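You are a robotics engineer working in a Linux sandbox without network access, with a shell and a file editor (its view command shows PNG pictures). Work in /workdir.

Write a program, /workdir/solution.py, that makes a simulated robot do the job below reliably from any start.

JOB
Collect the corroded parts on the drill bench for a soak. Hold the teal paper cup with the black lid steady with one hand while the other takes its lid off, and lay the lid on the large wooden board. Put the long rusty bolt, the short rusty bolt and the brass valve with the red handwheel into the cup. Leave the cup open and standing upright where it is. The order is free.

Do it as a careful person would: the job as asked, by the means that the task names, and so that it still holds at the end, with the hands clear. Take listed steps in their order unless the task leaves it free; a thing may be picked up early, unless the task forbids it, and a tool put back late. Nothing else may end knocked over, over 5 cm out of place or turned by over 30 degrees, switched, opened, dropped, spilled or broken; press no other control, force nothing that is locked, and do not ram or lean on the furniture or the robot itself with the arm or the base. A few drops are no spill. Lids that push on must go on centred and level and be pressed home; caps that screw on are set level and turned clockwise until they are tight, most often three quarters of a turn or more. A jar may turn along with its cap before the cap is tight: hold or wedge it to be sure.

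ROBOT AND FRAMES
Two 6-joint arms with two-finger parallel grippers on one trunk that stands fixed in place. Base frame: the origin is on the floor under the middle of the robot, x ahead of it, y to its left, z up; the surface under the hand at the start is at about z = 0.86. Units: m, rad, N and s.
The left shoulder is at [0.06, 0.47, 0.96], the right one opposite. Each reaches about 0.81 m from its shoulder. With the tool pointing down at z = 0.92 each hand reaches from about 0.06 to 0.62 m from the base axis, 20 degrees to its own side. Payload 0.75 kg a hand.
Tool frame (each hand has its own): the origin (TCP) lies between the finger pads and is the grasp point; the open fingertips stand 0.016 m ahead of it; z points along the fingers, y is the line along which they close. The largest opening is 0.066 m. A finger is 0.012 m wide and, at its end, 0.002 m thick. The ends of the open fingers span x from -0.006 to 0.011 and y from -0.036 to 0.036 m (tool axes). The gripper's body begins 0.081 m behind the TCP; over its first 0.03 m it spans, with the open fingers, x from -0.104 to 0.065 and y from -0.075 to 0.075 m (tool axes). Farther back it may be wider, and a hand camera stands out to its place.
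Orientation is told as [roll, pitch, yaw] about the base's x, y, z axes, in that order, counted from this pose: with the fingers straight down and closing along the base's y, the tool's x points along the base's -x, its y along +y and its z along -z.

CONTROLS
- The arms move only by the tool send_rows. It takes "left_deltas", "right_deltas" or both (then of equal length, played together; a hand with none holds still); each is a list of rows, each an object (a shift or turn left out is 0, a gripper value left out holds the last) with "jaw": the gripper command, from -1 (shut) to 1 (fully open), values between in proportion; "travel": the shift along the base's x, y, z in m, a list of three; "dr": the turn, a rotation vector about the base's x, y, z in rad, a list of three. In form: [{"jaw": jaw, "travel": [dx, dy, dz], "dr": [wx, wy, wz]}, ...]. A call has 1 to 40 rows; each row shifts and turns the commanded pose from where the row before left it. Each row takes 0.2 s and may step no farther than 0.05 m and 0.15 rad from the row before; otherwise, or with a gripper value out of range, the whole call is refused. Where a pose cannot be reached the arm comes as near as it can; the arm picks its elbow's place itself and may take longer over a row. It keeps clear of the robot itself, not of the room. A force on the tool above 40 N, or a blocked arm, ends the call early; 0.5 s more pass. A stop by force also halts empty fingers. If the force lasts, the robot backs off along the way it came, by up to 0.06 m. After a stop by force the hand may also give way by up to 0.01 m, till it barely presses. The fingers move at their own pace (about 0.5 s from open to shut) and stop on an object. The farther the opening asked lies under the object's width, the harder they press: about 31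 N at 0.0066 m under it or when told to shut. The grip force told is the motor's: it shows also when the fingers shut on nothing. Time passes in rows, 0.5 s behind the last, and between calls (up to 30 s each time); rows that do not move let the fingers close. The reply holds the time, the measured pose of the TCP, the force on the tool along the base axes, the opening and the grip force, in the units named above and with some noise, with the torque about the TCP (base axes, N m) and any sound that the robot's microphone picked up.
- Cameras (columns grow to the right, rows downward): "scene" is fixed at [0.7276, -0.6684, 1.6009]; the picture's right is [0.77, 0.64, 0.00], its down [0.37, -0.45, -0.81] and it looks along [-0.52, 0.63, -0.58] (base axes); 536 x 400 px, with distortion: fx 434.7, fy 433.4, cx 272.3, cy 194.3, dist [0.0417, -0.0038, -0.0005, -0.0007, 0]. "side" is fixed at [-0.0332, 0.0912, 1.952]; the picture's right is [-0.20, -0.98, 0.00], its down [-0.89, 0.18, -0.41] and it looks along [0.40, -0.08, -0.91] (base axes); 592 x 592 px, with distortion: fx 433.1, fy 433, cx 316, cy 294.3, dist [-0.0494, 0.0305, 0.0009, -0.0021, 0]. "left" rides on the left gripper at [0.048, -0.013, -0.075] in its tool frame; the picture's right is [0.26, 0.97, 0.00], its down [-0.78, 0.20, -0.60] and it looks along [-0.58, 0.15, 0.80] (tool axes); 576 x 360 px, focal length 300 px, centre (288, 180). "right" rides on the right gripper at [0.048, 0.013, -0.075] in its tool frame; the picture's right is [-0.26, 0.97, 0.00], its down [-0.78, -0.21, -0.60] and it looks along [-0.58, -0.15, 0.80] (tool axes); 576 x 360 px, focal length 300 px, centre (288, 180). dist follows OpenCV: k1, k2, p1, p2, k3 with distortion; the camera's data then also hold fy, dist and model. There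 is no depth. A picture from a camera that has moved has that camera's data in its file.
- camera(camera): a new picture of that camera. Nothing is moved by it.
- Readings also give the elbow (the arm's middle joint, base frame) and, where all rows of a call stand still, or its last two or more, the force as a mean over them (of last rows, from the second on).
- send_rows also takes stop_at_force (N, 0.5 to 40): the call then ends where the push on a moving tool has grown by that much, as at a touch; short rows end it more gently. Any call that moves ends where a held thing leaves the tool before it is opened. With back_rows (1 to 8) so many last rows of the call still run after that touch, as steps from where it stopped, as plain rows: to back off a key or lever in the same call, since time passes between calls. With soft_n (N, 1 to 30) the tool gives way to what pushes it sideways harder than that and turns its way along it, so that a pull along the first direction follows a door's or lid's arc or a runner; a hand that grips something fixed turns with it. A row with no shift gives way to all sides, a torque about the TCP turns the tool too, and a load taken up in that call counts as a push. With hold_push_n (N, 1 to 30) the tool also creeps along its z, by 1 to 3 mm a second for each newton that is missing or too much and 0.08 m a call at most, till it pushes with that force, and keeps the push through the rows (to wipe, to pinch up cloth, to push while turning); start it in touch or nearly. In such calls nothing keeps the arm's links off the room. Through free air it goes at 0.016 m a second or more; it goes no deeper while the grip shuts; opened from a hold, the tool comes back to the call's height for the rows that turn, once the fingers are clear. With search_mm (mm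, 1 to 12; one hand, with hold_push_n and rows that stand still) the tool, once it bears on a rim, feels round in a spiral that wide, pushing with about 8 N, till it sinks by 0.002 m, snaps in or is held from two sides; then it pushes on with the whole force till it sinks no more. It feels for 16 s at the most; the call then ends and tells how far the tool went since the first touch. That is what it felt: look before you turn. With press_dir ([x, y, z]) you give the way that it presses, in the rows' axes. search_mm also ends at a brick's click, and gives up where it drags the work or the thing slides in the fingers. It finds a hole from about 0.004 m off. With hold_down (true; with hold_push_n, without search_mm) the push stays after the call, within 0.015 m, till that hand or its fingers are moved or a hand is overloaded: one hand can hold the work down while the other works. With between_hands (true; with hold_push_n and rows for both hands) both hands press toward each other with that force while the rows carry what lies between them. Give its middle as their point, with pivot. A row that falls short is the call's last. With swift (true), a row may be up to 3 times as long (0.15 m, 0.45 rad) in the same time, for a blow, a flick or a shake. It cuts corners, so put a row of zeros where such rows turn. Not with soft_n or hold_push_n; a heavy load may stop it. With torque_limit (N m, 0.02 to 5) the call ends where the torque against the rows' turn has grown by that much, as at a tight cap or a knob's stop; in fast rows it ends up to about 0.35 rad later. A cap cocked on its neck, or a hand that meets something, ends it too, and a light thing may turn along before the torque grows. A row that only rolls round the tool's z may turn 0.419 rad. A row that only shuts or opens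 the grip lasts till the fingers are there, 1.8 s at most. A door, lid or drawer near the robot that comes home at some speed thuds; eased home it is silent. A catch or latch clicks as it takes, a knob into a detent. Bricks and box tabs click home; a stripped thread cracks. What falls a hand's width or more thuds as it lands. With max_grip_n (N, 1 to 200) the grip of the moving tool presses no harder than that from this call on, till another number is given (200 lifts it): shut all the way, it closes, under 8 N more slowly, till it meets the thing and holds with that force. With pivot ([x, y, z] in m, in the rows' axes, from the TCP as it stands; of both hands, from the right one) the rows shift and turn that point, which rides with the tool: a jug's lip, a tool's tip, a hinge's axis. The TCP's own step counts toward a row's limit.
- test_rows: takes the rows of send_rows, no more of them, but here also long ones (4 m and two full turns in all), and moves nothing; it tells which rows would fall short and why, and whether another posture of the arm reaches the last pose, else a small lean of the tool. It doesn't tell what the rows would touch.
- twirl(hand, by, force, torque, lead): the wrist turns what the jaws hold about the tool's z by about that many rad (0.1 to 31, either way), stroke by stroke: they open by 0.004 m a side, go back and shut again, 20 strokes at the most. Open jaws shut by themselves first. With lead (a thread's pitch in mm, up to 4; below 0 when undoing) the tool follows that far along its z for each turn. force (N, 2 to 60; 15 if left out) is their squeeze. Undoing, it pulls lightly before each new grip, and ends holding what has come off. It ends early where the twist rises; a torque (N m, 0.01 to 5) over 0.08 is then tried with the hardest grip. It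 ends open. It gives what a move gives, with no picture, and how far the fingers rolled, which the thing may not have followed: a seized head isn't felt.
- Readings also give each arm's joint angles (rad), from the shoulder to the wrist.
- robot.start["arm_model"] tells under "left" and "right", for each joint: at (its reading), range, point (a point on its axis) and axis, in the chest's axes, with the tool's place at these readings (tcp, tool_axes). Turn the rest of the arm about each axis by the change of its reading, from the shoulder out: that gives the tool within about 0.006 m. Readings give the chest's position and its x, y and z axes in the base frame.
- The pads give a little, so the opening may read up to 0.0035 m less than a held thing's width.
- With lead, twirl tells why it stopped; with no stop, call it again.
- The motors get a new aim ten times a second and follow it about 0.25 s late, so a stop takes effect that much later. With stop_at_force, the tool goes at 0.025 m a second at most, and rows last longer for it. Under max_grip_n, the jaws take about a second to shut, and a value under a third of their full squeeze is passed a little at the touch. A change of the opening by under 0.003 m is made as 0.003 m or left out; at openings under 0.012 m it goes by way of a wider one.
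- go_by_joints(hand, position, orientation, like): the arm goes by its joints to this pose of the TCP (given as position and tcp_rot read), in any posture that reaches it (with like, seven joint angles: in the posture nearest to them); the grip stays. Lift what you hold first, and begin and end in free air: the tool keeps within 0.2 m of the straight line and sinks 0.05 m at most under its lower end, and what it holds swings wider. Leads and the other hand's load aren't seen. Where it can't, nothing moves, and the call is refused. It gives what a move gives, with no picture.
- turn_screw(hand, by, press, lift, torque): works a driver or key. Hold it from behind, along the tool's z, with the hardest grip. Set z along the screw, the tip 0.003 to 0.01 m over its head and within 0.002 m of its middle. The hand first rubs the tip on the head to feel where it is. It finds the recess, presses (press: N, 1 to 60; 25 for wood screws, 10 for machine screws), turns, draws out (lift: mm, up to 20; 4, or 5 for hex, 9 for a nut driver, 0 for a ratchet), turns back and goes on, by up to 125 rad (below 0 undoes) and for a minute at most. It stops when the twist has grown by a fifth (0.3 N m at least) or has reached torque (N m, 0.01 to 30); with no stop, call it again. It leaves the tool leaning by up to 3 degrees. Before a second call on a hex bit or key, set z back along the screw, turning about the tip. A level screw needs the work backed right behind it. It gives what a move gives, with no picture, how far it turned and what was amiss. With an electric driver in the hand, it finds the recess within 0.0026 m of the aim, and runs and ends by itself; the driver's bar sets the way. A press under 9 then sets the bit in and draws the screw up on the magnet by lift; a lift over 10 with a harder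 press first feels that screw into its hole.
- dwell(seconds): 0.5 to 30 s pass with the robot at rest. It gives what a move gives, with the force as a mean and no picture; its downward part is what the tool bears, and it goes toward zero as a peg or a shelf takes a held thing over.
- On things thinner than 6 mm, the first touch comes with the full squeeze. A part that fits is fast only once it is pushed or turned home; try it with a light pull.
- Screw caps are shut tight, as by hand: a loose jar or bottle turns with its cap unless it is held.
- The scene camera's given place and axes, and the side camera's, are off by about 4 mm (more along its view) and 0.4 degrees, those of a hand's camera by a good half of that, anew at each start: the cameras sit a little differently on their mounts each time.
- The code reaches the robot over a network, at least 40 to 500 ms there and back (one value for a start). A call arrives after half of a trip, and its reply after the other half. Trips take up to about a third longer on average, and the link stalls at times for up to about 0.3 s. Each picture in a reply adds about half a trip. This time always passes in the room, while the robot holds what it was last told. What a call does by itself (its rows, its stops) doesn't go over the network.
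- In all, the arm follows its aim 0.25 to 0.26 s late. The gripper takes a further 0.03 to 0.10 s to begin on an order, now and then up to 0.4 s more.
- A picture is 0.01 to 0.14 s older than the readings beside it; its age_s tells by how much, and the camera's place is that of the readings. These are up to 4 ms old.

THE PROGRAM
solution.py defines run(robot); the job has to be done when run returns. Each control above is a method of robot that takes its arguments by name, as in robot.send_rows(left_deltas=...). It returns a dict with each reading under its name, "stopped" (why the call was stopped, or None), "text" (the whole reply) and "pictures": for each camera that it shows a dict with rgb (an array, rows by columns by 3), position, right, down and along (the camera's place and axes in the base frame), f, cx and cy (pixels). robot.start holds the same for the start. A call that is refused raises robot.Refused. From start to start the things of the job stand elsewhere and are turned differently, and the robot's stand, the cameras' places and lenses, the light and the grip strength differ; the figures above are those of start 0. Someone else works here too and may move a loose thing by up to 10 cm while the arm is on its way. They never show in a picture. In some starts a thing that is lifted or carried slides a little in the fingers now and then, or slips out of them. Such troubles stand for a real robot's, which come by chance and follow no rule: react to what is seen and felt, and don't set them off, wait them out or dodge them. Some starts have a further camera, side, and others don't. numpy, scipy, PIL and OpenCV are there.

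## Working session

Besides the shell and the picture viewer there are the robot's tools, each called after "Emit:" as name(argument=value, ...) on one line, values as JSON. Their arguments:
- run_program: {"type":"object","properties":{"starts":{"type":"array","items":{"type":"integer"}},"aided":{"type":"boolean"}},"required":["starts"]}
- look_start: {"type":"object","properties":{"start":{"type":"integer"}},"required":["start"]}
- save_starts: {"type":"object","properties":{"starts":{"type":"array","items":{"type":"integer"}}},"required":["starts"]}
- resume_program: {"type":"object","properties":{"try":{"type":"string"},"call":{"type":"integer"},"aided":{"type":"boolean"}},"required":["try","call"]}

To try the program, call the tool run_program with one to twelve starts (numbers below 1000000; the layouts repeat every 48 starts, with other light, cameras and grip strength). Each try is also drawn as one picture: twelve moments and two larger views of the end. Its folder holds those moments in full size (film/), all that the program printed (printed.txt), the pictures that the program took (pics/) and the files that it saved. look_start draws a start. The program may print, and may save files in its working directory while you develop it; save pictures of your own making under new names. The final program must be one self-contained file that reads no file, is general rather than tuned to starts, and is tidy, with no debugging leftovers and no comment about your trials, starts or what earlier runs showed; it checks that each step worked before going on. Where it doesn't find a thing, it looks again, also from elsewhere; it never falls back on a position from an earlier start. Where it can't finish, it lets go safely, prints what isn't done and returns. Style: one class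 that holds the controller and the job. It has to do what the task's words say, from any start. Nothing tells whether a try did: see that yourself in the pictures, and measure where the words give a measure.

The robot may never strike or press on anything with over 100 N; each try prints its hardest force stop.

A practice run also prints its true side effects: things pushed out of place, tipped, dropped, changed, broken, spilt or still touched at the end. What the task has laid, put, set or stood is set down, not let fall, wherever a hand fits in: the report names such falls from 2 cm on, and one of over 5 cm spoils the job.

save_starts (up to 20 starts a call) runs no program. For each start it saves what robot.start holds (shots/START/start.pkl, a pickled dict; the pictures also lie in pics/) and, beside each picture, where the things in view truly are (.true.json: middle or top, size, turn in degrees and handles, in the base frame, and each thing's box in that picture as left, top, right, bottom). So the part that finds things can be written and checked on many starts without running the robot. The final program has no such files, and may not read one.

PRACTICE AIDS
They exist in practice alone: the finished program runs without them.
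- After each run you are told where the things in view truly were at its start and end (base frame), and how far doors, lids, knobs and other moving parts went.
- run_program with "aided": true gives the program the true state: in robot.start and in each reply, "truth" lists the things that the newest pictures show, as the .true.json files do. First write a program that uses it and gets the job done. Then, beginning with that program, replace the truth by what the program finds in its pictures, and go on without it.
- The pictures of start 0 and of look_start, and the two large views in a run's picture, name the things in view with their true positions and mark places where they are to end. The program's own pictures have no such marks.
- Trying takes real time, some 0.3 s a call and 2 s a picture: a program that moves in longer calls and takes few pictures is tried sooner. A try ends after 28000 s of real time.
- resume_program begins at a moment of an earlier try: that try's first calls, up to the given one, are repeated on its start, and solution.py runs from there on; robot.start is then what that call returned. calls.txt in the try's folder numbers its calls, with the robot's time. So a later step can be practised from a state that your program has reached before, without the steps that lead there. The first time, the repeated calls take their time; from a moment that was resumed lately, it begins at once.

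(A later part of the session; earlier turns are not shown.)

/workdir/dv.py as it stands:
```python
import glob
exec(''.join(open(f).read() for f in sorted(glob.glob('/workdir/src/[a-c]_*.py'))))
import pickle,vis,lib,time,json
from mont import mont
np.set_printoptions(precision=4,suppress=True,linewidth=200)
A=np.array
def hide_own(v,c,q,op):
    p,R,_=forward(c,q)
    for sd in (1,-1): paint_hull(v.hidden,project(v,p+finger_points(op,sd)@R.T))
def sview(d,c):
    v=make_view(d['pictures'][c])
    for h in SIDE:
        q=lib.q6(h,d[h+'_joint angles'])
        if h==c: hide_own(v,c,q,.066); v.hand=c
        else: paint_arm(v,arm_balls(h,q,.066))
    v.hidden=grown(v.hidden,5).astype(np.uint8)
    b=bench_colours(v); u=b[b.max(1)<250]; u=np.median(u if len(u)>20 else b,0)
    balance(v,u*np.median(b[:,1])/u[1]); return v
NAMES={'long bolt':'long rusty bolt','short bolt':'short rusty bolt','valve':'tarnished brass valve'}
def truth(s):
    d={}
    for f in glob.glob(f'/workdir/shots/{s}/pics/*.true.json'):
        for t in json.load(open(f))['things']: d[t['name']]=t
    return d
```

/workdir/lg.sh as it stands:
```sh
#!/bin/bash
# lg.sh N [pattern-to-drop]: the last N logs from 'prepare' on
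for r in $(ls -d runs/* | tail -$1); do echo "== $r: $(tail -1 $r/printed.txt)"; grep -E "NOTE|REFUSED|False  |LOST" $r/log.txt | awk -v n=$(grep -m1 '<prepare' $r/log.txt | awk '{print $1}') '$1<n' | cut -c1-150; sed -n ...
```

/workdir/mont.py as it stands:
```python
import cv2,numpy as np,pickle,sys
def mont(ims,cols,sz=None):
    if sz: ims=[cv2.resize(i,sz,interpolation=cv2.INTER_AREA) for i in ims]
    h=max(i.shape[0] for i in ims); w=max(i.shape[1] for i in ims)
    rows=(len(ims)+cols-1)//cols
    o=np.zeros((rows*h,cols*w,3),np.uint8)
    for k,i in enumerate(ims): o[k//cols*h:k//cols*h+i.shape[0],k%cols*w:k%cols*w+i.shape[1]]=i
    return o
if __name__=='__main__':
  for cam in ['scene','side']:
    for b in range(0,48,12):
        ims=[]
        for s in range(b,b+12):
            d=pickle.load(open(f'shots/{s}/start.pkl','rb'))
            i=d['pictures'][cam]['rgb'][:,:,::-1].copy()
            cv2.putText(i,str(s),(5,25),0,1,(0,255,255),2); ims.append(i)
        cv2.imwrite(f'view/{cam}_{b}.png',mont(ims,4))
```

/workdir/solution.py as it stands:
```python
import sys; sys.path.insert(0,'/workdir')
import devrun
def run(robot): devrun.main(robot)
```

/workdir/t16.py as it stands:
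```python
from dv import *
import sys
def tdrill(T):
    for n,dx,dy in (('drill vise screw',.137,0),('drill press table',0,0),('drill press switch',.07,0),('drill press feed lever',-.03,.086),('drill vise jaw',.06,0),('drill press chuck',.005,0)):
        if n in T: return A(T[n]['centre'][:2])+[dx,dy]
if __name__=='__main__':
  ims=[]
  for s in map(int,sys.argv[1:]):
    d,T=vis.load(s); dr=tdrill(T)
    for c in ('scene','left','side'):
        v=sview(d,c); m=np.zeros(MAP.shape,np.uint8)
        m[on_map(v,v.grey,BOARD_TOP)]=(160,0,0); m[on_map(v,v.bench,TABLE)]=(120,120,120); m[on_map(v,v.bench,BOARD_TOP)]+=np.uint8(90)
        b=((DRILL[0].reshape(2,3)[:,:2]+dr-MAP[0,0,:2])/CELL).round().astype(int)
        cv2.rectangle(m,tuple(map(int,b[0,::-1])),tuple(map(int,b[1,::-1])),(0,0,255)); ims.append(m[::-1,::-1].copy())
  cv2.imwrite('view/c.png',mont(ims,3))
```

Emit:
run_program(starts=[102,103,106,113], aided=true)

```text
start 102: the program ran to its end; ended at 385 s after 284 calls; force stops 0; side effects: none; picture: runs/053_start102/film.png
truly, at the start (base frame, m): paper coffee cup middle [0.383, 0.197, 0.941], turned 81.0 degrees; long rusty bolt middle [0.412, 0.029, 0.868], turned -146.0 degrees; short rusty bolt middle [0.445, -0.244, 0.868], turned 69.0 degrees; tarnished brass valve middle [0.554, -0.187, 0.888], turned 105.0 degrees; drill vise screw middle [0.453, 0.555, 1.07], turned to -0.0 degrees (shut 0.0, open 2520.0); drill vise jaw middle [0.53, 0.555, 1.069], slid to -0.0 (shut 0.0, open 0.028); drill press chuck middle [0.585, 0.555, 1.212], turned to 0.0 degrees (shut 0.0, open 360.0); cup lid middle [0.383, 0.197, 1.032], turned 81.0 degrees; drill press table middle [0.59, 0.555, 1.041], slid to 0.06 (shut 0.0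, open 0.08); drill press feed lever middle [0.62, 0.469, 1.33], turned to -0.0 degrees (shut 0.0, open 160.0); pine block middle [0.55, -0.331, 0.875], turned 0.0 degrees; table crank middle [0.72, 0.483, 1.068], turned to -0.0 degrees (shut -2160.0, open 720.0)
truly, at the end (base frame, m): paper coffee cup middle [0.385, 0.191, 0.941], turned 75.0 degrees; long rusty bolt middle [0.4, 0.181, 0.92], turned 23.0 degrees; short rusty bolt middle [0.369, 0.203, 0.904], turned 46.0 degrees; tarnished brass valve middle [0.387, 0.193, 0.911], turned -143.0 degrees; drill vise screw middle [0.453, 0.555, 1.07], turned to -0.0 degrees (shut 0.0, open 2520.0); drill vise jaw middle [0.53, 0.555, 1.069], slid to -0.0 (shut 0.0, open 0.028); drill press chuck middle [0.585, 0.555, 1.212], turned to 0.0 degrees (shut 0.0, open 360.0); drill press table middle [0.59, 0.555, 1.041], slid to 0.06 (shut 0.0, open 0.08); drill press feed lever middle [0.62, 0.469, 1.33], turned to -0.0 degrees (shut 0.0, open 160.0)
truly, parts that move: drill vise screw turns from 0 (shut) to 2520 (open) degrees: -0 at the start, -0 to -0 on the way, -0 at the end; drill vise jaw slides from 0 (shut) to 28 (open) mm: -0 at the start, -0 to -0 on the way, -0 at the end; drill press chuck turns from 0 (shut) to 360 (open) degrees: 0 at the start, 0 to 0 on the way, 0 at the end; drill press table slides from 0 (shut) to 80 (open) mm: 60 at the start, 60 to 60 on the way, 60 at the end; drill press feed lever turns from 0 (shut) to 160 (open) degrees: -0 at the start, -0 to -0 on the way, -0 at the end; table crank turns from -2160 (shut) to 720 (open) degrees: -0 at the start, -0 to -0 on the way, -0 at the end; belt cover turns from 0 (shut) to 100 (open) degrees: -0 at the start, -0 to -0 on the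 way, -0 at the end
The job is done.

start 103: the program ran to its end; ended at 369 s after 254 calls; force stops 0; side effects: none; picture: runs/053_start103/film.png
truly, at the start (base frame, m): paper coffee cup middle [0.453, 0.087, 0.941], turned -113.0 degrees; long rusty bolt middle [0.363, -0.188, 0.868], turned -47.0 degrees; short rusty bolt middle [0.439, -0.362, 0.868], turned 164.0 degrees; tarnished brass valve middle [0.324, -0.388, 0.888], turned 122.0 degrees; drill vise screw middle [0.453, 0.455, 1.07], turned to -0.0 degrees (shut 0.0, open 2520.0); drill vise jaw middle [0.53, 0.455, 1.069], slid to -0.0 (shut 0.0, open 0.028); drill press switch middle [0.52, 0.455, 1.331], turned to -0.0 degrees (shut 0.0, open 50.0); drill press table middle [0.59, 0.455, 1.041], slid to 0.06 (shut 0.0, open 0.08); cup lid middle [0.453, 0.087, 1.032], turned -113.0 degrees; drill press feed lever middle [0.62, 0.369, 1.33], turned to -0.0 degrees (shut 0.0, open 160.0); table crank middle [0.72, 0.383, 1.068], turned to -0.0 degrees (shut -2160.0, open 720.0)
truly, at the end (base frame, m): paper coffee cup middle [0.453, 0.084, 0.941], turned -113.0 degrees; long rusty bolt middle [0.471, 0.084, 0.919], turned -99.0 degrees; short rusty bolt middle [0.435, 0.086, 0.905], turned -99.0 degrees; tarnished brass valve middle [0.453, 0.088, 0.91], turned 80.0 degrees; drill vise screw middle [0.453, 0.455, 1.07], turned to -0.0 degrees (shut 0.0, open 2520.0); drill press switch middle [0.52, 0.455, 1.331], turned to -0.0 degrees (shut 0.0, open 50.0); drill vise jaw middle [0.53, 0.455, 1.069], slid to -0.0 (shut 0.0, open 0.028); drill press table middle [0.59, 0.455, 1.041], slid to 0.06 (shut 0.0, open 0.08); drill press feed lever middle [0.62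, 0.369, 1.33], turned to -0.0 degrees (shut 0.0, open 160.0)
truly, parts that move: drill vise screw turns from 0 (shut) to 2520 (open) degrees: -0 at the start, -0 to -0 on the way, -0 at the end; drill vise jaw slides from 0 (shut) to 28 (open) mm: -0 at the start, -0 to -0 on the way, -0 at the end; drill press switch turns from 0 (shut) to 50 (open) degrees: -0 at the start, -0 to -0 on the way, -0 at the end; drill press table slides from 0 (shut) to 80 (open) mm: 60 at the start, 60 to 60 on the way, 60 at the end; drill press feed lever turns from 0 (shut) to 160 (open) degrees: -0 at the start, -0 to -0 on the way, -0 at the end; table crank turns from -2160 (shut) to 720 (open) degrees: -0 at the start, -0 to -0 on the way, -0 at the end; drill press chuck turns from 0 (shut) to 360 (open) degrees: 0 at the start, 0 to 0 on the way, 0 at the end; belt cover turns from 0 (shut) to 100 (open) degrees: -0 at the start, -0 to -0 on the way, -0 at the end
The job is done.

start 106: the program ran to its end; ended at 488 s after 353 calls; force stops 2, the hardest at 40 N; side effects: none; picture: runs/053_start106/film.png
truly, at the start (base frame, m): paper coffee cup middle [0.452, 0.321, 0.941], turned 45.0 degrees; long rusty bolt middle [0.343, 0.112, 0.868], turned 160.0 degrees; short rusty bolt middle [0.493, -0.053, 0.868], turned -177.0 degrees; tarnished brass valve middle [0.47, -0.206, 0.888], turned 165.0 degrees; cup lid middle [0.452, 0.321, 1.032], turned 45.0 degrees; pine block middle [0.55, -0.311, 0.875], turned 0.0 degrees; drill vise screw middle [0.453, 0.655, 1.07], turned to -0.0 degrees (shut 0.0, open 2520.0); drill press feed lever middle [0.62, 0.569, 1.33], turned to -0.0 degrees (shut 0.0, open 160.0); drill press switch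 middle [0.52, 0.655, 1.331], turned to -0.0 degrees (shut 0.0, open 50.0)
truly, at the end (base frame, m): paper coffee cup middle [0.455, 0.318, 0.941], turned 50.0 degrees; tarnished brass valve middle [0.457, 0.32, 0.911], turned 63.0 degrees; drill vise screw middle [0.453, 0.655, 1.07], turned to -0.0 degrees (shut 0.0, open 2520.0); drill press switch middle [0.52, 0.655, 1.331], turned to -0.0 degrees (shut 0.0, open 50.0); drill vise jaw middle [0.53, 0.655, 1.069], slid to -0.0 (shut 0.0, open 0.028); drill press chuck middle [0.585, 0.655, 1.212], turned to 0.0 degrees (shut 0.0, open 360.0); drill press quill middle [0.585, 0.655, 1.303], slid to -0.0 (shut 0.0, open 0.07); drill press feed lever middle [0.62, 0.569, 1.33], turned to -0.0 degrees (shut 0.0, open 160.0)
truly, parts that move: drill vise screw turns from 0 (shut) to 2520 (open) degrees: -0 at the start, -0 to -0 on the way, -0 at the end; drill press feed lever turns from 0 (shut) to 160 (open) degrees: -0 at the start, -0 to -0 on the way, -0 at the end; drill press switch turns from 0 (shut) to 50 (open) degrees: -0 at the start, -0 to -0 on the way, -0 at the end; drill vise jaw slides from 0 (shut) to 28 (open) mm: -0 at the start, -0 to -0 on the way, -0 at the end; drill press chuck turns from 0 (shut) to 360 (open) degrees: 0 at the start, 0 to 0 on the way, 0 at the end; drill press quill slides from 0 (shut) to 70 (open) mm: -0 at the start, -0 to -0 on the way, -0 at the end; drill press table slides from 0 (shut) to 80 (open) mm: 60 at the start, 60 to 60 on the way, 60 at the end; table crank turns from -2160 (shut) to 720 (open) degrees: -0 at the start, -0 to -0 on the way, -0 at the end
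The job is done.

start 113: the program ran to its end; ended at 415 s after 294 calls; force stops 1, the hardest at 40 N; side effects: none; picture: runs/053_start113/film.png
truly, at the start (base frame, m): paper coffee cup middle [0.519, 0.32, 0.941], turned 136.0 degrees; long rusty bolt middle [0.301, 0.17, 0.868], turned -130.0 degrees; short rusty bolt middle [0.278, -0.057, 0.868], turned -37.0 degrees; tarnished brass valve middle [0.411, -0.089, 0.888], turned -140.0 degrees; cup lid middle [0.519, 0.32, 1.032], turned 136.0 degrees; drill vise screw middle [0.403, 0.505, 1.07], turned to -0.0 degrees (shut 0.0, open 2520.0); drill press switch middle [0.47, 0.505, 1.331], turned to -0.0 degrees (shut 0.0, open 50.0); drill vise jaw middle [0.48, 0.505, 1.069], slid to -0.0 (shut 0.0, open 0.028); drill press feed lever middle [0.57, 0.419, 1.33], turned to -0.0 degrees (shut 0.0, open 160.0); drill press chuck middle [0.535, 0.505, 1.212], turned to 0.0 degrees (shut 0.0, open 360.0); drill press quill middle [0.535, 0.505, 1.303], slid to -0.0 (shut 0.0, open 0.07); drill press table middle [0.54, 0.505, 1.041], slid to 0.06 (shut 0.0, open 0.08)
truly, at the end (base frame, m): paper coffee cup middle [0.518, 0.321, 0.941], turned 134.0 degrees; long rusty bolt middle [0.533, 0.311, 0.92], turned 85.0 degrees; short rusty bolt middle [0.499, 0.326, 0.905], turned -98.0 degrees; tarnished brass valve middle [0.519, 0.324, 0.91], turned 70.0 degrees; drill vise screw middle [0.403, 0.505, 1.07], turned to -0.0 degrees (shut 0.0, open 2520.0); drill press switch middle [0.47, 0.505, 1.331], turned to -0.0 degrees (shut 0.0, open 50.0); drill vise jaw middle [0.48, 0.505, 1.069], slid to -0.0 (shut 0.0, open 0.028); drill press chuck middle [0.535, 0.505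, 1.212], turned to 0.0 degrees (shut 0.0, open 360.0); drill press quill middle [0.535, 0.505, 1.303], slid to -0.0 (shut 0.0, open 0.07); drill press table middle [0.54, 0.505, 1.041], slid to 0.06 (shut 0.0, open 0.08); drill press feed lever middle [0.57, 0.419, 1.33], turned to -0.0 degrees (shut 0.0, open 160.0)
truly, parts that move: drill vise screw turns from 0 (shut) to 2520 (open) degrees: -0 at the start, -0 to -0 on the way, -0 at the end; drill press switch turns from 0 (shut) to 50 (open) degrees: -0 at the start, -0 to -0 on the way, -0 at the end; drill vise jaw slides from 0 (shut) to 28 (open) mm: -0 at the start, -0 to -0 on the way, -0 at the end; drill press feed lever turns from 0 (shut) to 160 (open) degrees: -0 at the start, -0 to -0 on the way, -0 at the end; drill press chuck turns from 0 (shut) to 360 (open) degrees: 0 at the start, 0 to 0 on the way, 0 at the end; drill press quill slides from 0 (shut) to 70 (open) mm: -0 at the start, -0 to -0 on the way, -0 at the end; drill press table slides from 0 (shut) to 80 (open) mm: 60 at the start, 60 to 60 on the way, 60 at the end; table crank turns from -2160 (shut) to 720 (open) degrees: -0 at the start, -0 to -0 on the way, -0 at the end
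The job is done.
```

```bash
cd /workdir && W=160 ./lg.sh 4
```

```text
== runs/053_start102: The job is done.
 75 98 <hold_cup() True cup[384,196,941]y80t0 lid[384,196,1032]y80t0
 85 112 <move_cup(..) True cup[361,158,941]y80t1 lid[361,158,1032]y80t1
 93 122 <bring_cup_in_reach() True cup[362,157,941]y80t1 lid[362,158,1032]y80t1
109 142 NOTE send_rows ['heard: pop']
114 152 inhand lid send_rows [4,1,21] op 0.0154 9.2 dip 13 xup 0.01 t 12
116 156 <take_lid(0) True cup[362,156,941]y79t1 lid[360,143,1085]y64t13
130 177 <lay_lid(0.89) True cup[362,156,941]y79t0 lid[577,-18,898]y11t0
144 196 <pick(right,valve) None cup[361,151,941]y78t0 valve[629,-221,888]y102t0
156 212 inhand valve send_rows [-25,-3,4] op 0.0292 32.8 dip 66 xup -0.23 t 0
159 217 <pick(right,valve) {end=0.00 roll=0.00 tilt=0.25 lean=0.35} cup[361,151,941]y78t0 valve[584,-243,965]y102t10
168 228 SLID valve 10 dip 23.0 q [55. 66. 33.] F 11.0
176 237 hover valve 1 dip 23.0 q [53. 30. 30.] F 8.0
182 247 <put_in_cup({end=0.00 roll=0.00 tilt=0.25 lean=0.35}) True cup[361,151,941]y78t0 valve[363,153,931]y-116t86
186 251 sight right False 0 [362,152,941] [0. 0.] cup[361,151,941]y78t0
186 251 INCUP 186 -125 v[-3,1,928]y-116t86
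199 269 inhand long bolt send_rows [-29,-2,19] op 0.0108 33.1 dip 76 xup -0.25 t 2
202 274 <pick(right,long bolt) {end=3.14 roll=0.00 tilt=0.25 lean=0.00} cup[361,151,941]y78t0 long bolt[403,-5,954]y-145t2
210 283 hover long bolt 5 dip 13.0 q [60. 67. 36.] F 15.0
215 293 <put_in_cup({end=3.14 roll=0.00 tilt=0.25 lean=0.00}) True cup[361,151,941]y78t0 long bolt[377,141,920]y22t73
219 298 INCUP 219 -125 v[-3,1,918]y-131t85 l[-1,19,920]y22t73
228 312 inhand short bolt send_rows [-13,1,14] op 0.0108 33.0 dip 76 xup -0.25 t 4
231 317 <pick(right,short bolt) {end=0.00 roll=0.00 tilt=0.25 lean=0.00} cup[361,151,941]y77t0 short bolt[452,-248,953]y69t4
239 327 hover short bolt 6 dip 20.0 q [65. 74. 30.] F 10.0
241 331 NOTE send_rows ['heard: thud']
242 334 <put_in_cup({end=0.00 roll=0.00 tilt=0.25 lean=0.00}) True cup[361,151,941]y77t0 short bolt[346,163,905]y44t107
247 339 sight right False 0 [359,151,941] [ 0. -0.] cup[361,151,941]y77t0
247 339 INCUP 247 -125 v[-3,1,911]y-141t85 l[-1,19,920]y24t72 s[-1,-20,905]y46t108
252 344 <look_for_strays() None cup[361,151,941]y77t0 short bolt[345,163,904]y47t108
256 349 <lid_on_board() True cup[361,151,941]y77t0 short bolt[345,162,904]y47t109
273 371 <move_cup([array([0.3843, 0.1956])]) True cup[385,191,941]y76t0 lid[577,-18,898]y11t0
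283 385 END [] cpu21 cup[385,191,941]y75t0 lid[577,-18,898]y11t0 valve[387,193,911]y-143t85 long bolt[400,181,920]y23t72 short bolt[369,203,904]y46t109
== runs/053_start103: The job is done.
 65 91 sight left True True 1.0 [452,81,943] [0.3 0.8] cup[453,87,941]y-113t0
 67 94 sight left True True 1.0 [456,87,942] [0.2 0.3] cup[453,87,941]y-113t0
 78 109 <hold_cup() True cup[453,85,941]y-112t0 lid[453,85,1032]y-112t0
 93 128 NOTE send_rows ['heard: pop']
 98 139 inhand lid send_rows [5,-1,27] op 0.0156 8.1 dip 12 xup 0.01 t 13
100 143 <take_lid(0) True cup[454,84,941]y-112t0 lid[448,77,1085]y-110t13
103 156 inhand lid send_rows [-3,4,28] op 0.0156 8.7 dip 10 xup -0.92 t 111
116 179 <lay_lid(0.89) True cup[454,84,941]y-113t0 lid[576,-108,898]y-139t0
133 203 inhand valve send_rows [-25,-2,-5] op 0.03 33.3 dip 76 xup -0.25 t 1
136 208 <pick(right,valve) {end=3.14 roll=0.00 tilt=0.25 lean=0.00} cup[453,85,941]y-112t0 valve[328,-351,976]y123t1
145 222 hover valve 3 dip 16.0 q [59. 69. 32.] F 27.0
150 232 <put_in_cup({end=3.14 roll=0.00 tilt=0.25 lean=0.00}) True cup[453,85,941]y-113t0 valve[454,87,932]y44t86
154 236 sight right False 0 [456,84,941] [0. 0.] cup[453,85,941]y-113t0
154 236 INCUP 154 -103 v[-2,1,927]y43t86
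166 254 inhand long bolt send_rows [-26,-1,17] op 0.0109 32.5 dip 76 xup -0.24 t 2
169 259 <pick(right,long bolt) {end=0.00 roll=0.00 tilt=0.25 lean=0.00} cup[453,84,941]y-113t0 long bolt[368,-178,954]y-47t2
177 268 SLID long bolt 9 dip 20.0 q [59. 67. 36.] F 25.0
182 274 hover long bolt 4 dip 19.0 q [60. 40. 27.] F 4.0
186 283 <put_in_cup({end=0.00 roll=0.00 tilt=0.25 lean=0.00}) True cup[453,84,941]y-113t0 long bolt[472,84,919]y-99t73
190 287 INCUP 190 -103 v[-3,-1,915]y74t85 l[-4,19,919]y-98t73
204 311 <pick(right,short bolt) {end=0.00 roll=0.00 tilt=0.25 lean=0.00} cup[453,84,941]y-113t0 short bolt[466,-345,952]y164t4
206 315 inhand short bolt go_by_joints [-17,-1,11] op 0.0105 33.2 dip 48 xup 0.67 t 60
214 325 hover short bolt 7 dip 19.0 q [ 73. -101. -30.] F 20.0
217 330 NOTE send_rows ['heard: thud']
218 333 <put_in_cup({end=0.00 roll=0.00 tilt=0.25 lean=0.00}) True cup[453,84,941]y-113t0 short bolt[435,86,905]y-101t82
223 338 sight right False 0 [455,81,941] [ 0.1 -0. ] cup[453,84,941]y-113t0
223 338 INCUP 223 -103 v[-3,-1,911]y80t85 l[-5,17,919]y-98t71 s[2,-18,905]y-101t82
232 347 <look_for_strays() None cup[453,84,941]y-113t0 short bolt[435,86,905]y-100t82
235 350 <lid_on_board() True cup[453,84,941]y-113t0 short bolt[435,86,905]y-100t82
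248 369 END [] cpu20 cup[453,84,941]y-113t0 lid[576,-108,898]y-139t0 valve[453,88,910]y80t85 long bolt[471,84,919]y-99t71 short bolt[435,86,905]y-99t82
== runs/053_start106: The job is done.
 69 89 <hold_cup() True cup[453,321,941]y45t0 lid[453,321,1032]y45t0
 82 110 <move_cup(..) True cup[456,130,942]y46t0 lid[456,131,1033]y46t0
 91 124 <bring_cup_in_reach() True cup[456,130,941]y46t0 lid[456,130,1032]y46t0
104 141 NOTE send_rows ['heard: pop']
109 151 inhand lid send_rows [-6,2,50] op 0.0159 8.5 dip 13 xup 0.01 t 17
111 154 <take_lid(0) True cup[456,131,941]y46t0 lid[456,142,1075]y45t17
125 176 <lay_lid(0.89) True cup[456,131,941]y46t0 lid[579,86,898]y36t0
143 200 NOTE send_rows stopped in row 1 (right hand): the force on the to []
145 204 <pick(right,valve) None cup[457,130,941]y46t0 valve[551,-212,888]y165t0
154 210 <survey(['valve'],[468,-213]) True 
163 224 inhand valve send_rows [-31,7,6] op 0.0311 23.0 dip 61 xup -0.48 t 0
165 226 inhand valve send_rows [-29,7,16] op 0.0311 23.3 dip 62 xup -0.47 t 21
166 229 <pick(right,valve) {end=0.00 roll=0.00 tilt=0.50 lean=0.00} cup[457,130,941]y46t0 valve[490,-192,948]y164t36
167 230 inhand valve go_by_joints [-20,1,27] op 0.0311 23.0 dip 50 xup 0.23 t 83
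174 239 SLID valve 39 dip 63.0 q [37. 25. 35.] F 11.0
174 239 <put_in_cup({end=0.00 roll=0.00 tilt=0.50 lean=0.00}) False cup[457,130,941]y46t0 valve[466,150,1071]y-111t133
175 240 NOTE send_rows stopped in row 5 (right hand): the force on the to []
178 247 OFFBENCH [258,-470,1190]
179 248 inhand valve go_by_joints [-31,5,25] op 0.0303 23.1 dip 77 xup -0.23 t 54
180 250 OFFBENCH [259,-470,1188]
188 260 inhand valve send_rows [-32,11,6] op 0.03 23.1 dip 61 xup -0.48 t 10
190 264 <put_back({end=0.00 roll=0.00 tilt=0.50 lean=0.00}) True cup[457,130,941]y46t0 valve[552,-214,888]y168t0
196 268 <survey(['valve'],[548,-220]) True 
206 281 inhand valve send_rows [-28,8,-4] op 0.03 23.0 dip 76 xup -0.24 t 0
209 286 <pick(right,valve) {end=3.14 roll=0.00 tilt=0.25 lean=0.00} cup[457,130,941]y46t0 valve[509,-195,977]y169t0
210 288 inhand valve go_by_joints [-23,2,1] op 0.03 23.1 dip 46 xup 0.32 t 53
217 297 hover valve 4 dip 16.0 q [48. 43. 22.] F 32.0
223 307 <put_in_cup({end=3.14 roll=0.00 tilt=0.25 lean=0.00}) True cup[457,129,941]y46t0 valve[458,132,928]y67t85
227 311 sight right False 0 [460,125,941] [0. 0.] cup[457,130,941]y47t0
227 311 INCUP 227 -112 v[-4,1,925]y66t85
251 343 inhand long bolt send_rows [-28,3,24] op 0.0096 23.3 dip 65 xup -0.23 t 4
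254 348 <pick(right,long bolt) {end=3.14 roll=0.00 tilt=0.25 lean=-0.35} cup[456,130,941]y49t0 long bolt[325,70,950]y160t6
254 348 OFFBENCH [263,176,1108]
255 350 OFFBENCH [271,186,1201]
257 353 inhand long bolt dwell [-31,-4,29] op 0.0096 22.9 dip 15 xup 0.97 t 87
262 356 hover long bolt 6 dip 13.0 q [56. 51. 24.] F 13.0
266 365 <put_in_cup({end=3.14 roll=0.00 tilt=0.25 lean=-0.35}) True cup[456,130,941]y49t0 long bolt[469,117,920]y34t90
270 369 sight right False 0 [458,125,941] [0. 0.2] cup[456,130,941]y49t0
270 369 INCUP 270 -112 v[-4,1,912]y61t85 l[7,17,920]y34t90
283 386 inhand short bolt send_rows [-14,6,13] op 0.0107 23.3 dip 76 xup -0.25 t 4
286 391 <pick(right,short bolt) {end=3.14 roll=0.00 tilt=0.25 lean=0.00} cup[456,130,941]y49t0 short bolt[474,-78,953]y-177t3
288 399 inhand short bolt send_rows [-15,-3,19] op 0.0107 23.3 dip -7 xup 0.97 t 107
295 406 hover short bolt 0 dip 14.0 q [57. 68. 31.] F 9.0
298 413 <put_in_cup({end=3.14 roll=0.00 tilt=0.25 lean=0.00}) True cup[457,129,941]y50t0 short bolt[439,132,905]y41t90
303 419 sight right False 0 [458,125,941] [0. 0.2] cup[457,129,941]y50t0
303 419 INCUP 303 -112 v[-3,0,911]y63t85 l[6,17,920]y43t90 s[4,-18,905]y41t90
308 423 <look_for_strays() None cup[457,129,941]y50t0 short bolt[439,132,905]y41t90
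311 427 <lid_on_board() True cup[457,129,941]y50t0 short bolt[439,132,905]y41t90
332 454 <hold_cup() True cup[458,129,941]y50t0 lid[579,86,898]y36t0
344 475 <move_cup([array([0.4593, 0.3146])]) True cup[455,318,941]y50t0 lid[579,86,898]y36t0
353 488 END [] cpu26 cup[455,318,941]y50t0 lid[579,86,898]y36t0 valve[457,320,911]y63t85 long bolt[470,117,920]y43t90 short bolt[439,132,905]y41t90
== runs/053_start113: The job is done.
 68 92 <hold_cup() True cup[523,319,941]y134t0 lid[523,319,1032]y134t0
 78 112 <move_cup(..) True cup[480,101,943]y135t1 lid[479,102,1034]y135t1
 85 124 <bring_cup_in_reach() True cup[480,101,942]y135t1 lid[479,101,1033]y135t1
 97 140 NOTE send_rows ['heard: pop']
102 150 inhand lid send_rows [9,-1,11] op 0.0154 8.3 dip 13 xup -0.0 t 13
104 153 <take_lid(0) True cup[481,101,941]y135t1 lid[473,77,1089]y127t13
118 173 <lay_lid(0.89) True cup[481,100,941]y135t0 lid[534,-75,898]y100t0
137 199 inhand valve send_rows [-25,6,-3] op 0.0298 22.7 dip 76 xup -0.25 t 0
140 204 <pick(right,valve) {end=0.00 roll=0.00 tilt=0.25 lean=0.00} cup[481,98,941]y135t0 valve[405,-123,972]y-139t1
142 210 inhand valve send_rows [-29,-7,-3] op 0.0295 23.0 dip 7 xup 0.99 t 98
149 216 hover valve 4 dip 17.0 q [46. 60. 34.] F 23.0
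155 227 <put_in_cup({end=0.00 roll=0.00 tilt=0.25 lean=0.00}) True cup[482,98,941]y134t0 valve[483,101,917]y76t85
159 231 INCUP 159 -104 v[-3,0,914]y71t85
183 265 inhand long bolt send_rows [-25,7,26] op 0.0111 22.6 dip 61 xup -0.48 t 3
186 270 <pick(right,long bolt) {end=3.14 roll=0.00 tilt=0.50 lean=0.00} cup[482,98,941]y134t0 long bolt[283,115,947]y-130t2
186 270 OFFBENCH [286,109,950]
188 276 inhand long bolt send_rows [-27,-6,27] op 0.0109 23.2 dip 14 xup 0.97 t 106
194 282 SLID long bolt 10 dip 32.0 q [ 46. -23. 34.] F 11.0
201 288 hover long bolt 0 dip 32.0 q [ 42. -19. 39.] F 31.0
204 296 <put_in_cup({end=3.14 roll=0.00 tilt=0.50 lean=0.00}) True cup[482,98,941]y134t0 long bolt[496,87,920]y48t90
208 300 INCUP 208 -104 v[-3,0,910]y70t85 l[7,16,920]y48t90
221 318 NOTE send_rows stopped in row 1 (right hand): the force on the to []
222 320 inhand short bolt send_rows [-9,-1,13] op 0.0109 23.2 dip 76 xup -0.25 t 4
225 324 <pick(right,short bolt) {end=0.00 roll=0.00 tilt=0.25 lean=0.00} cup[482,98,941]y134t0 short bolt[281,-56,963]y-36t5
225 324 OFFBENCH [281,-21,965]
228 329 inhand short bolt go_by_joints [-16,-7,16] op 0.0109 23.2 dip 14 xup 0.97 t 94
232 332 hover short bolt 5 dip 20.0 q [62. 71. 31.] F 9.0
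234 336 NOTE send_rows ['heard: thud']
235 339 <put_in_cup({end=0.00 roll=0.00 tilt=0.25 lean=0.00}) True cup[482,98,941]y134t0 short bolt[463,103,905]y-98t81
239 343 INCUP 239 -104 v[-3,0,910]y70t85 l[7,16,920]y85t90 s[0,-20,905]y-98t81
244 347 <look_for_strays() None cup[482,98,941]y134t0 short bolt[463,103,905]y-98t81
248 350 <lid_on_board() True cup[482,98,941]y134t0 short bolt[463,103,905]y-98t81
269 376 <hold_cup() True cup[483,97,941]y135t0 lid[534,-75,898]y100t0
283 400 <move_cup([array([0.5287, 0.3167])]) True cup[521,321,941]y135t0 lid[534,-75,898]y100t0
294 415 END [] cpu22 cup[518,321,941]y134t0 lid[534,-75,898]y100t0 valve[519,324,910]y70t85 long bolt[533,311,920]y85t90 short bolt[499,326,905]y-98t81
```

```bash
cd /workdir && cat vv.py vl.py && S=0.6 C=3 python vv.py 053_start102:186,219,247 053_start103:154,190,223 053_start106:227,270,303 053_start113:159,208,239; python -c "import devrun"; cp main.py solution.py
```

```text
"""vv.py RUN:n,n,.. ... : montage of the program's views by call number"""
import sys,pickle,cv2,glob,os,numpy as np
from mont import mont
ims=[]
for a in sys.argv[1:]:
    run,ns=a.split(':'); run=sorted(glob.glob(f'runs/{run}*'))[-1]; ns=list(map(int,ns.split(',')))
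    vs=pickle.load(open(run+'/views.pkl','rb'))
    for n in ns:
        v=min(vs,key=lambda v:abs(v['n']-n)); i=v['rgb'][...,::-1].copy(); i=(255*(i/255.)**.8).astype(np.uint8)
        s=float(os.environ.get('S',.7)); i=cv2.resize(i,None,fx=s,fy=s,interpolation=cv2.INTER_AREA)
        cv2.putText(i,f"{run[-3:]} {v['n']}",(5,18),0,.6,(0,255,255),2); ims.append(i)
cv2.imwrite('view/c.png',mont(ims,int(os.environ.get('C',4))))
from devrun import *
from mont import mont
def load(run):
    run=sorted(glob.glob(f'runs/{run}*'))[-1]
    V=[SimpleNamespace(**v) for v in pickle.load(open(f'{run}/views.pkl','rb'))]
    C=pickle.load(open(f'{run}/colours.pkl','rb'))
    for v in V:
        v.rgb=v.rgb.astype(np.float32); colours=bench_colours(v); bench=np.median(C.get(v.camera,[BENCH_COLOUR]),0)
        balance(v,bench*(np.median(colours[:,1])/bench[1] if len(colours)>100 else 1))
    return V
def at(V,n): return min(V,key=lambda v:abs(v.n-n))
def bgr(v): return v.rgb[...,::-1].astype(np.uint8).copy()
def save(ims,c=3,s=1): cv2.imwrite('view/c.png',mont([cv2.resize(i,None,fx=s,fy=s,interpolation=cv2.INTER_AREA) for i in ims],c))
```

View /workdir/view/c.png

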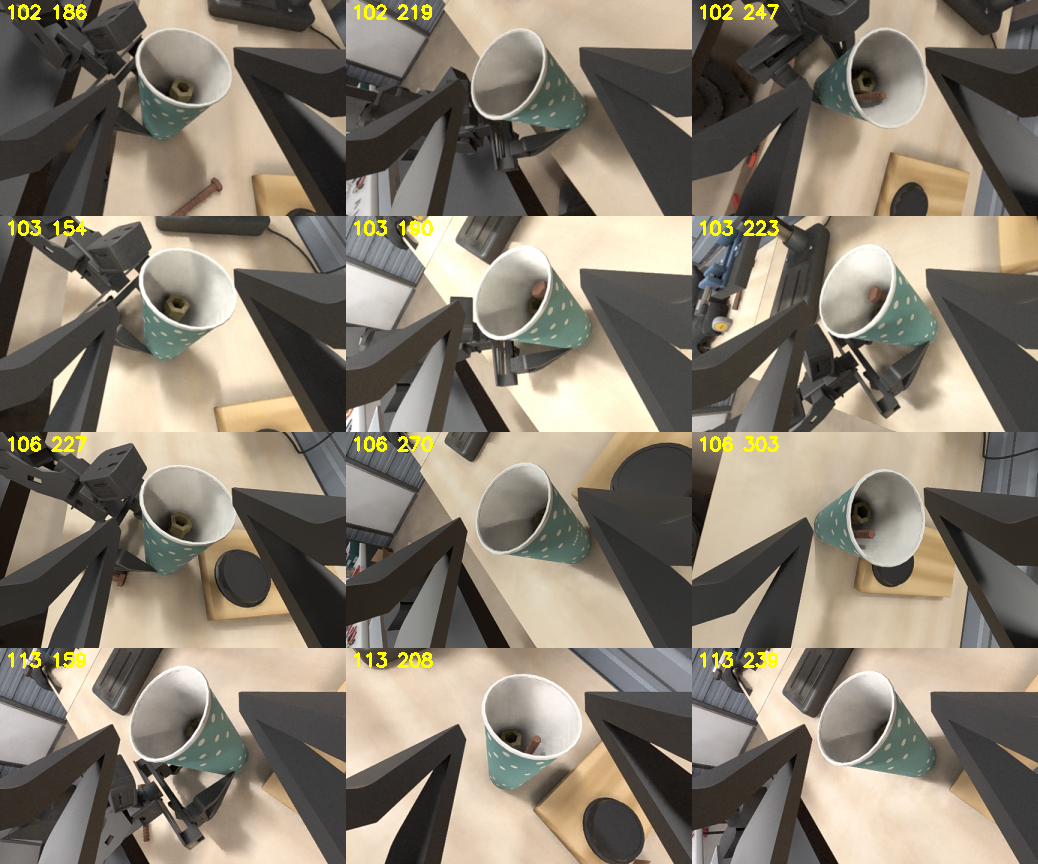

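Emit:
run_program(starts=[105])

```text
start 105: the program ran to its end; ended at 342 s after 249 calls; force stops 0; side effects: none; picture: runs/054_start105/film.png
truly, at the start (base frame, m): paper coffee cup middle [0.334, 0.154, 0.941], turned 84.0 degrees; long rusty bolt middle [0.445, 0.04, 0.868], turned -86.0 degrees; short rusty bolt middle [0.35, 0.048, 0.868], turned -133.0 degrees; tarnished brass valve middle [0.415, -0.223, 0.888], turned -13.0 degrees; cup lid middle [0.334, 0.154, 1.032], turned 84.0 degrees; pine block middle [0.519, -0.3, 0.875], turned 0.0 degrees
truly, at the end (base frame, m): paper coffee cup middle [0.336, 0.152, 0.941], turned 81.0 degrees; tarnished brass valve middle [0.336, 0.155, 0.911], turned -86.0 degrees; drill vise screw middle [0.453, 0.555, 1.07], turned to -0.0 degrees (shut 0.0, open 2520.0); drill vise jaw middle [0.53, 0.555, 1.069], slid to -0.0 (shut 0.0, open 0.028); drill press chuck middle [0.585, 0.555, 1.212], turned to 0.0 degrees (shut 0.0, open 360.0); drill press table middle [0.59, 0.555, 1.041], slid to 0.06 (shut 0.0, open 0.08); drill press feed lever middle [0.62, 0.469, 1.33], turned to -0.0 degrees (shut 0.0, open 160.0)
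truly, parts that move: drill vise screw turns from 0 (shut) to 2520 (open) degrees: -0 at the start, -0 to -0 on the way, -0 at the end; drill vise jaw slides from 0 (shut) to 28 (open) mm: -0 at the start, -0 to -0 on the way, -0 at the end; drill press feed lever turns from 0 (shut) to 160 (open) degrees: -0 at the start, -0 to -0 on the way, -0 at the end; drill press table slides from 0 (shut) to 80 (open) mm: 60 at the start, 60 to 60 on the way, 60 at the end; drill press chuck turns from 0 (shut) to 360 (open) degrees: 0 at the start, 0 to 0 on the way, 0 at the end; table crank turns from -2160 (shut) to 720 (open) degrees: -0 at the start, -0 to -0 on the way, -0 at the end; spring clamp handle turns from -28 (shut) to 14 (open) degrees: -0.2 at the start, -0.2 to -0.2 on the way, -0.2 at the end
The job is done.
```

```bash
cd /workdir && grep -h "NOTE" runs/*/log.txt | sed -E 's/^ *[0-9]+ +[0-9]+ +//; s/row [0-9]+/row N/; s/\[[-0-9].*//' | sort | uniq -c | sort -rn | head -30; grep -l -iE "slip|left the|leaves" runs/*/log.txt runs/*/calls.txt 2>/dev/null | head; ls runs | sed -E 's/.*start//' | awk '{print $1%48}' | sort -n | uniq -c | tr '\n' ' '; ls runs/053_start106; head -5 runs/053_start106/calls.txt
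```

```text
     80 NOTE send_rows None ['stops so far: 1, the hardest at 40 N']
     76 NOTE send_rows None ['stops so far: 8, the hardest at 40 N']
     50 NOTE go_by_joints None ['stops so far: 1, the hardest at 40 N']
     45 NOTE go_by_joints None ['stops so far: 8, the hardest at 40 N']
     31 NOTE go_by_joints None ['stops so far: 2, the hardest at 40 N']
     27 NOTE go_by_joints None ['stops so far: 7, the hardest at 40 N']
     23 NOTE send_rows  ['heard: pop']
     22 NOTE go_by_joints None ['stops so far: 5, the hardest at 40 N']
     20 NOTE send_rows None ['stops so far: 7, the hardest at 40 N']
     19 NOTE send_rows None ['stops so far: 5, the hardest at 40 N']
     16 NOTE send_rows None ['stops so far: 2, the hardest at 40 N']
     16 NOTE send_rows None ['heard: pop']
     12 NOTE send_rows  ['heard: thud']
      7 NOTE go_by_joints stopped (right hand): the force on the tool passed [] 
      5 NOTE send_rows None ['heard: snap']
      5 NOTE go_by_joints None ['stops so far: 4, the hardest at 40 N']
      4 NOTE send_rows stopped in row N (right hand): the force on the to []
      4 NOTE send_rows  ['heard: snap']
      1 NOTE send_rows stopped in row N (right hand): the held thing left the tool; the commanded pose is now the measured one ['stopped in row 9 (right hand): the held thing left the tool; the commanded pose is now the measured one']
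      1 NOTE send_rows stopped in row N (right hand): the held thing left the tool; the commanded pose is now the measured one ['heard: pop', 'stopped in row 3 (right hand): the held thing left the tool; the commanded pose is now the measured one']
      1 NOTE send_rows stopped in row N (right hand): the held thing left []
      1 NOTE send_rows stopped in row N (right hand): the held thing left ['heard: thud']
      1 NOTE send_rows None ['heard: pop', 'stops so far: 1, the hardest at 40 N']
      1 NOTE go_by_joints stopped (right hand): the force on the tool passed its limit at 40 N (the readings are from after the stop); the commanded pose is now the measured one ['stops so far: 8, the hardest at 40 N', 'stopped (right hand): the force on the tool passed its limit at 40 N (the readings are from after the stop); the commanded pose is now the measured one']
      1 NOTE go_by_joints stopped (right hand): the force on the tool passed its limit at 40 N (the readings are from after the stop); the commanded pose is now the measured one ['stops so far: 7, the hardest at 40 N', 'stopped (right hand): the force on the tool passed its limit at 40 N (the readings are from after the stop); the commanded pose is now the measured one']
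      1 NOTE go_by_joints stopped (right hand): the force on the tool passed its limit at 40 N (the readings are from after the stop); the commanded pose is now the measured one ['stops so far: 6, the hardest at 40 N', 'stopped (right hand): the force on the tool passed its limit at 40 N (the readings are from after the stop); the commanded pose is now the measured one']
      1 NOTE go_by_joints stopped (right hand): the force on the tool passed its limit at 40 N (the readings are from after the stop); the commanded pose is now the measured one ['stops so far: 5, the hardest at 40 N', 'stopped (right hand): the force on the tool passed its limit at 40 N (the readings are from after the stop); the commanded pose is now the measured one']
      1 NOTE go_by_joints stopped (right hand): the force on the tool passed its limit at 40 N (the readings are from after the stop); the commanded pose is now the measured one ['stops so far: 4, the hardest at 40 N', 'stopped (right hand): the force on the tool passed its limit at 40 N (the readings are from after the stop); the commanded pose is now the measured one']
      1 NOTE go_by_joints stopped (right hand): the force on the tool passed its limit at 40 N (the readings are from after the stop); the commanded pose is now the measured one ['stops so far: 3, the hardest at 40 N', 'stopped (right hand): the force on the tool passed its limit at 40 N (the readings are from after the stop); the commanded pose is now the measured one']
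      1 NOTE go_by_joints stopped (right hand): the force on the tool passed its limit at 40 N (the readings are from after the stop); the commanded pose is now the measured one ['stops so far: 2, the hardest at 40 N', 'stopped (right hand): the force on the tool passed its limit at 40 N (the readings are from after the stop); the commanded pose is now the measured one']
runs/019_start2/log.txt
runs/020_start2/log.txt
      7 0       2 1      19 2       6 3       1 4       1 5      12 6       6 7       1 9       4 10       2 16       7 17       1 18       3 19 calls.txt
colours.pkl
film
film.png
log.txt
pics
prep.pkl
printed.txt
snap125.pkl
snap227.pkl
snap270.pkl
snap303.pkl
snap332.pkl
snap69.pkl
snap91.pkl
solution.py
views.pkl
1 2.3 s go_by_joints
2 3.5 s go_by_joints
3 4.7 s go_by_joints
4 5.7 s dwell
5 5.8 s camera
```

```bash
cd /workdir && for f in $(grep -l "held thing left" runs/*/log.txt); do echo == $f; grep -B3 -A3 "held thing left" $f | cut -c1-190; done 2>/dev/null | head -60; cat kin.py | head -80
```

```text
== runs/019_start2/log.txt
 66    92 lift r [330,7,1041] F [-2. -3.  4.] op 0.0178 8.2 cup[340,59,942]y3t2 lid[341,62,1033]y3t2
 68    94 lift r [329,7,1042] F [-2. -3.  4.] op 0.0178 9.0 cup[339,59,942]y3t2 lid[340,62,1033]y3t2
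 70    96 lift r [329,6,1043] F [-2. -3.  4.] op 0.0178 8.5 cup[339,58,943]y3t2 lid[340,62,1033]y3t2
 71    98 NOTE send_rows stopped in row 3 (right hand): the held thing left the tool; the commanded pose is now the measured one ['heard: pop', 'stopped in row 3 (right hand): the held thing
 72    98 lift r [329,6,1055] F [-2. -3.  4.] op 0.0004 0.0 cup[339,58,942]y3t2 lid[343,62,1031]y6t2
 74   100 lift r [330,7,1067] F [-2. -3.  4.] op 0.0004 0.0 cup[339,58,942]y3t2 lid[344,62,1031]y6t2
 76   103 lift r [330,7,1116] F [-2. -3.  4.] op 0.0004 0.0 cup[339,58,942]y3t2 lid[344,62,1031]y6t2
== runs/020_start2/log.txt
 54    73 sight right False  [334,57,940] [-0.  -0.1] cup[338,57,941]y3t0
 61    82 dip 15 r 0.021 roll 0.0 by 0.30 err [3,-2,1] r [331,19,1039] F [-1. -2.  0.] op 0.066 0.0 cup[341,61,942]y3t3 lid[343,65,1033]y3t3
 64    85 closed r [330,19,1038] F [ 7. -3.  9.] op 0.0658 9.2 cup[341,61,942]y3t3 lid[343,65,1033]y3t3
 65    89 NOTE send_rows stopped in row 9 (right hand): the held thing left the tool; the commanded pose is now the measured one ['stopped in row 9 (right hand): the held thing left the tool
 66    89 lift r [329,17,1054] F [ 7. -3.  9.] op 0.0453 2.5 cup[340,60,942]y2t3 lid[341,64,1033]y1t3
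 68    91 lift r [329,17,1082] F [ 7. -3.  9.] op 0.0128 0.1 cup[340,60,942]y2t2 lid[342,63,1033]y1t2
 69   100 dwell r [329,17,1085] F [ 3.  4. -6.] op 0.0 24.2 cup[340,59,942]y2t2 lid[342,63,1033]y1t2
== runs/042_start102/log.txt
203   291   SLID valve 11 dip 13.0
208   299   inhand valve send_rows [-24,4,25] op 0.0281 26.3 dip 3 xup 1.0 t 174
211   304   inhand valve send_rows [-27,4,29] op 0.0178 25.5 dip 3 xup 1.0 t 170
212   306   NOTE send_rows stopped in row 4 (right hand): the held thing left []
212   306   inhand valve send_rows [-41,8,18] op 0.0 25.7 dip 4 xup 1.0 t 157
213   307   inhand valve go_by_joints [-88,3,25] op 0.0 25.4 dip 5 xup 1.0 t 157
214   308  <put_in_cup(right,valve,{end=3.14 roll=0.00 tilt=0.25 lean=0.00}) False from 193 cup[385,205,944]y80t7 valve[391,214,1025]y83t158
== runs/042_start113/log.txt
263   346   notice right w0.078 s:[4,-2]2d f0.98m0.02b0.59c0.54
268   354   inhand short bolt send_rows [-8,-1,13] op 0.0109 22.5 dip 76 xup -0.24 t 4
269   355   closed r [270,-51,879] F [-4. -2. 12.] op 0.0109 23.0 cup[469,146,941]y135t0 short bolt[278,-58,868]y-36t4
271   359   NOTE send_rows stopped in row 9 (right hand): the held thing left ['heard: thud']
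271   359  <pick(right,short bolt) None from 256 cup[469,146,941]y135t0 short bolt[200,53,53]y-104t4
272   359   notice scene w0.076
273   359   notice side w0.076
"""offline: planning only, on an ideal kinematic robot with the true places"""
from devrun import *
import vis,lib
from t16 import tdrill
from dv import NAMES
class Fake:
    class Refused(Exception): pass
class Kin(SoakJob):
    def __init__(s,n):
        s.d,s.T=vis.load(n); r=Fake(); r.start=s.d; s.q={h:lib.q6(h,s.d[h+'_joint angles']) for h in SIDE}; s.op={h:WIDE for h in SIDE}
        s.log=[]; s.dist=0; s.moves=0; s.next=None
        super().__init__(r); s.q0=dict(s.q)
    def read_joints(s,h): return s.q[h]
    def opening(s,h): return s.op[h]
    def swing(s,h,goal):
        w=s.route(h,goal)
        if w is None: s.log.append('noroute-'+h[0]); return False
        for q in w: s.dist+=norm((q-s.q[h])*JOINT_SWEEP); s.q[h]=q; s.moves+=1
        return True
    def follow(s,h,path,**k): s.q[h]=path[-1]; return True
    def glide(s,h,*a,**k):
        ok=super().glide(h,*a,**k)
        if not ok: s.log.append('GLIDEFAIL-'+h[0])
        return ok
    def open(s,h,o=WIDE):
        s.op[h]=o
        if h=='right' and o<.04: s.lid_loose=True
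    def close(s,h,f=200): s.op[h]=.06 if (h=='left' and f<100) else .0155 if f==10 else .023; return s.op[h]
    def look(s,c,picture=None):
        if picture is not None: return super().look(c,picture)
        v=SimpleNamespace(hand=c if c in SIDE else None,place=camera_pose(c,s.q[c],np.zeros(12))[0] if c in SIDE else np.zeros(3),fake=1); return v
    def sight_cup(s,v):
        c=A(s.cup[:2] if s.cup_home is not None else s.T['paper coffee cup']['centre'][:2]); p,R=camera_pose(v.hand,s.q[v.hand],np.zeros(12)); l=(np.r_[c,.94]-p)@R
        if not(0<l[2]<.5 and abs(l[0])<.8*l[2] and abs(l[1])<.7*l[2]): s.log.append('BLIND-'+v.hand[0]); return False
        s.state[CUP_STATE]=[*(s.cup[:2] if s.cup_home is not None else s.T['paper coffee cup']['centre'][:2]),CUP_FOOT,0,0]; s.doubt*=.3; return True
    def calibrate_camera(s,h): pass
    def find_drill(s):
        super().find_drill(); t=tdrill(s.T)
        if t is not None and s.moves: s.drill=np.r_[t-.01,0,t+.01,0]
    def notice(s,v):
        if not s.parts and s.wood.max()<0 and s.wanted and not hasattr(v,'rgb'):
            for u in s.views[:2]:
                w,s.wanted=s.wanted,[]; super().notice(u); s.wanted=w
            for n,t in NAMES.items(): s.parts[n]=SimpleNamespace(name=n,place=A(s.T[t]['centre'][:2]),heading=np.radians(s.T[t]['yaw']+180),roll=0,support=TABLE,near=False)
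        if v.hand:
            for n,p in list(s.parts.items()):
                if norm(p.place-v.place[:2])<.3: s.parts[n]=SimpleNamespace(**{**vars(p),'near':True})
    def find_board(s):
        s.board=fit_board(s.wood_votes); return s.board is not None
    def hold_stays(s,g): s.log.append(f'q{np.degrees(s.q[g.hand][2]):.0f}d{np.degrees(np.arcsin(-s.pose(g.hand)[1][2,2])):.0f}'); return True
    def board_stays(s): return True
    def lid_on_board(s): return True
    def look_for_strays(s): pass
def wrap(n):
    f=getattr(SoakJob,n)
    def g(s,*a,**k):
        t0=time.time(); c=s.cup; r=f(s,*a,**k); ok=r is not None and r is not False
        if n=='pick' and ok: s.log.append(f'{a[1][0]}:{a[0][0]}{r.tilt:.1f}{"L" if r.lean else ""}{"E" if r.end and a[1]!="valve" else ""}{"R" if r.roll else ""}')
        elif n in('hold_cup','take_lid') and ok: s.log.append(n[0]+f"{np.degrees(heading_of(s.pose('left' if n[0]=='h' else 'right')[1][:,2])):.0f}")
        elif n=='move_cup': s.log.append(f'move{ok}{(s.cup-c)[:2].round(2)}')
        elif not ok and n!='release_cup': s.log.append('FAIL-'+n)
        elif n=='release_cup': s.log.append('rel')
        if time.time()-t0>8: s.log.append(f'slow-{n}{time.time()-t0:.0f}')
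        return r
    setattr(Kin,n,g)
for n in 'calibrate survey find_board hold_cup move_cup take_lid lay_lid pick put_in_cup release_cup look_at rest'.split(): wrap(n)
if __name__=='__main__':
    for n in map(int,sys.argv[1:]):
        j=Kin(n); t0=time.time(); j.work(); print(n,f't{time.time()-t0:.0f} d{j.dist:.1f} w{j.wood.max():.3f}',j.wanted,' '.join(j.log),flush=True)
def from_snap(n,path):
    j=Kin(n); d=pickle.load(open(f'/workdir/runs/{path}.pkl','rb')); rd=d.pop('reading'); vars(j).update(d); j.reading=rd
    for h in SIDE: j.q[h]=SoakJob.read_joints(j,h); j.op[h]=rd[h+'_opening']
    for h in SIDE: j.q[h]=j.q[h]+j.errors(h)[:6]
    j.state[:24]=0; j.cup_home=j.cup[:2] if j.cup_home is None else j.cup_home; j.log=[]
    return j
```

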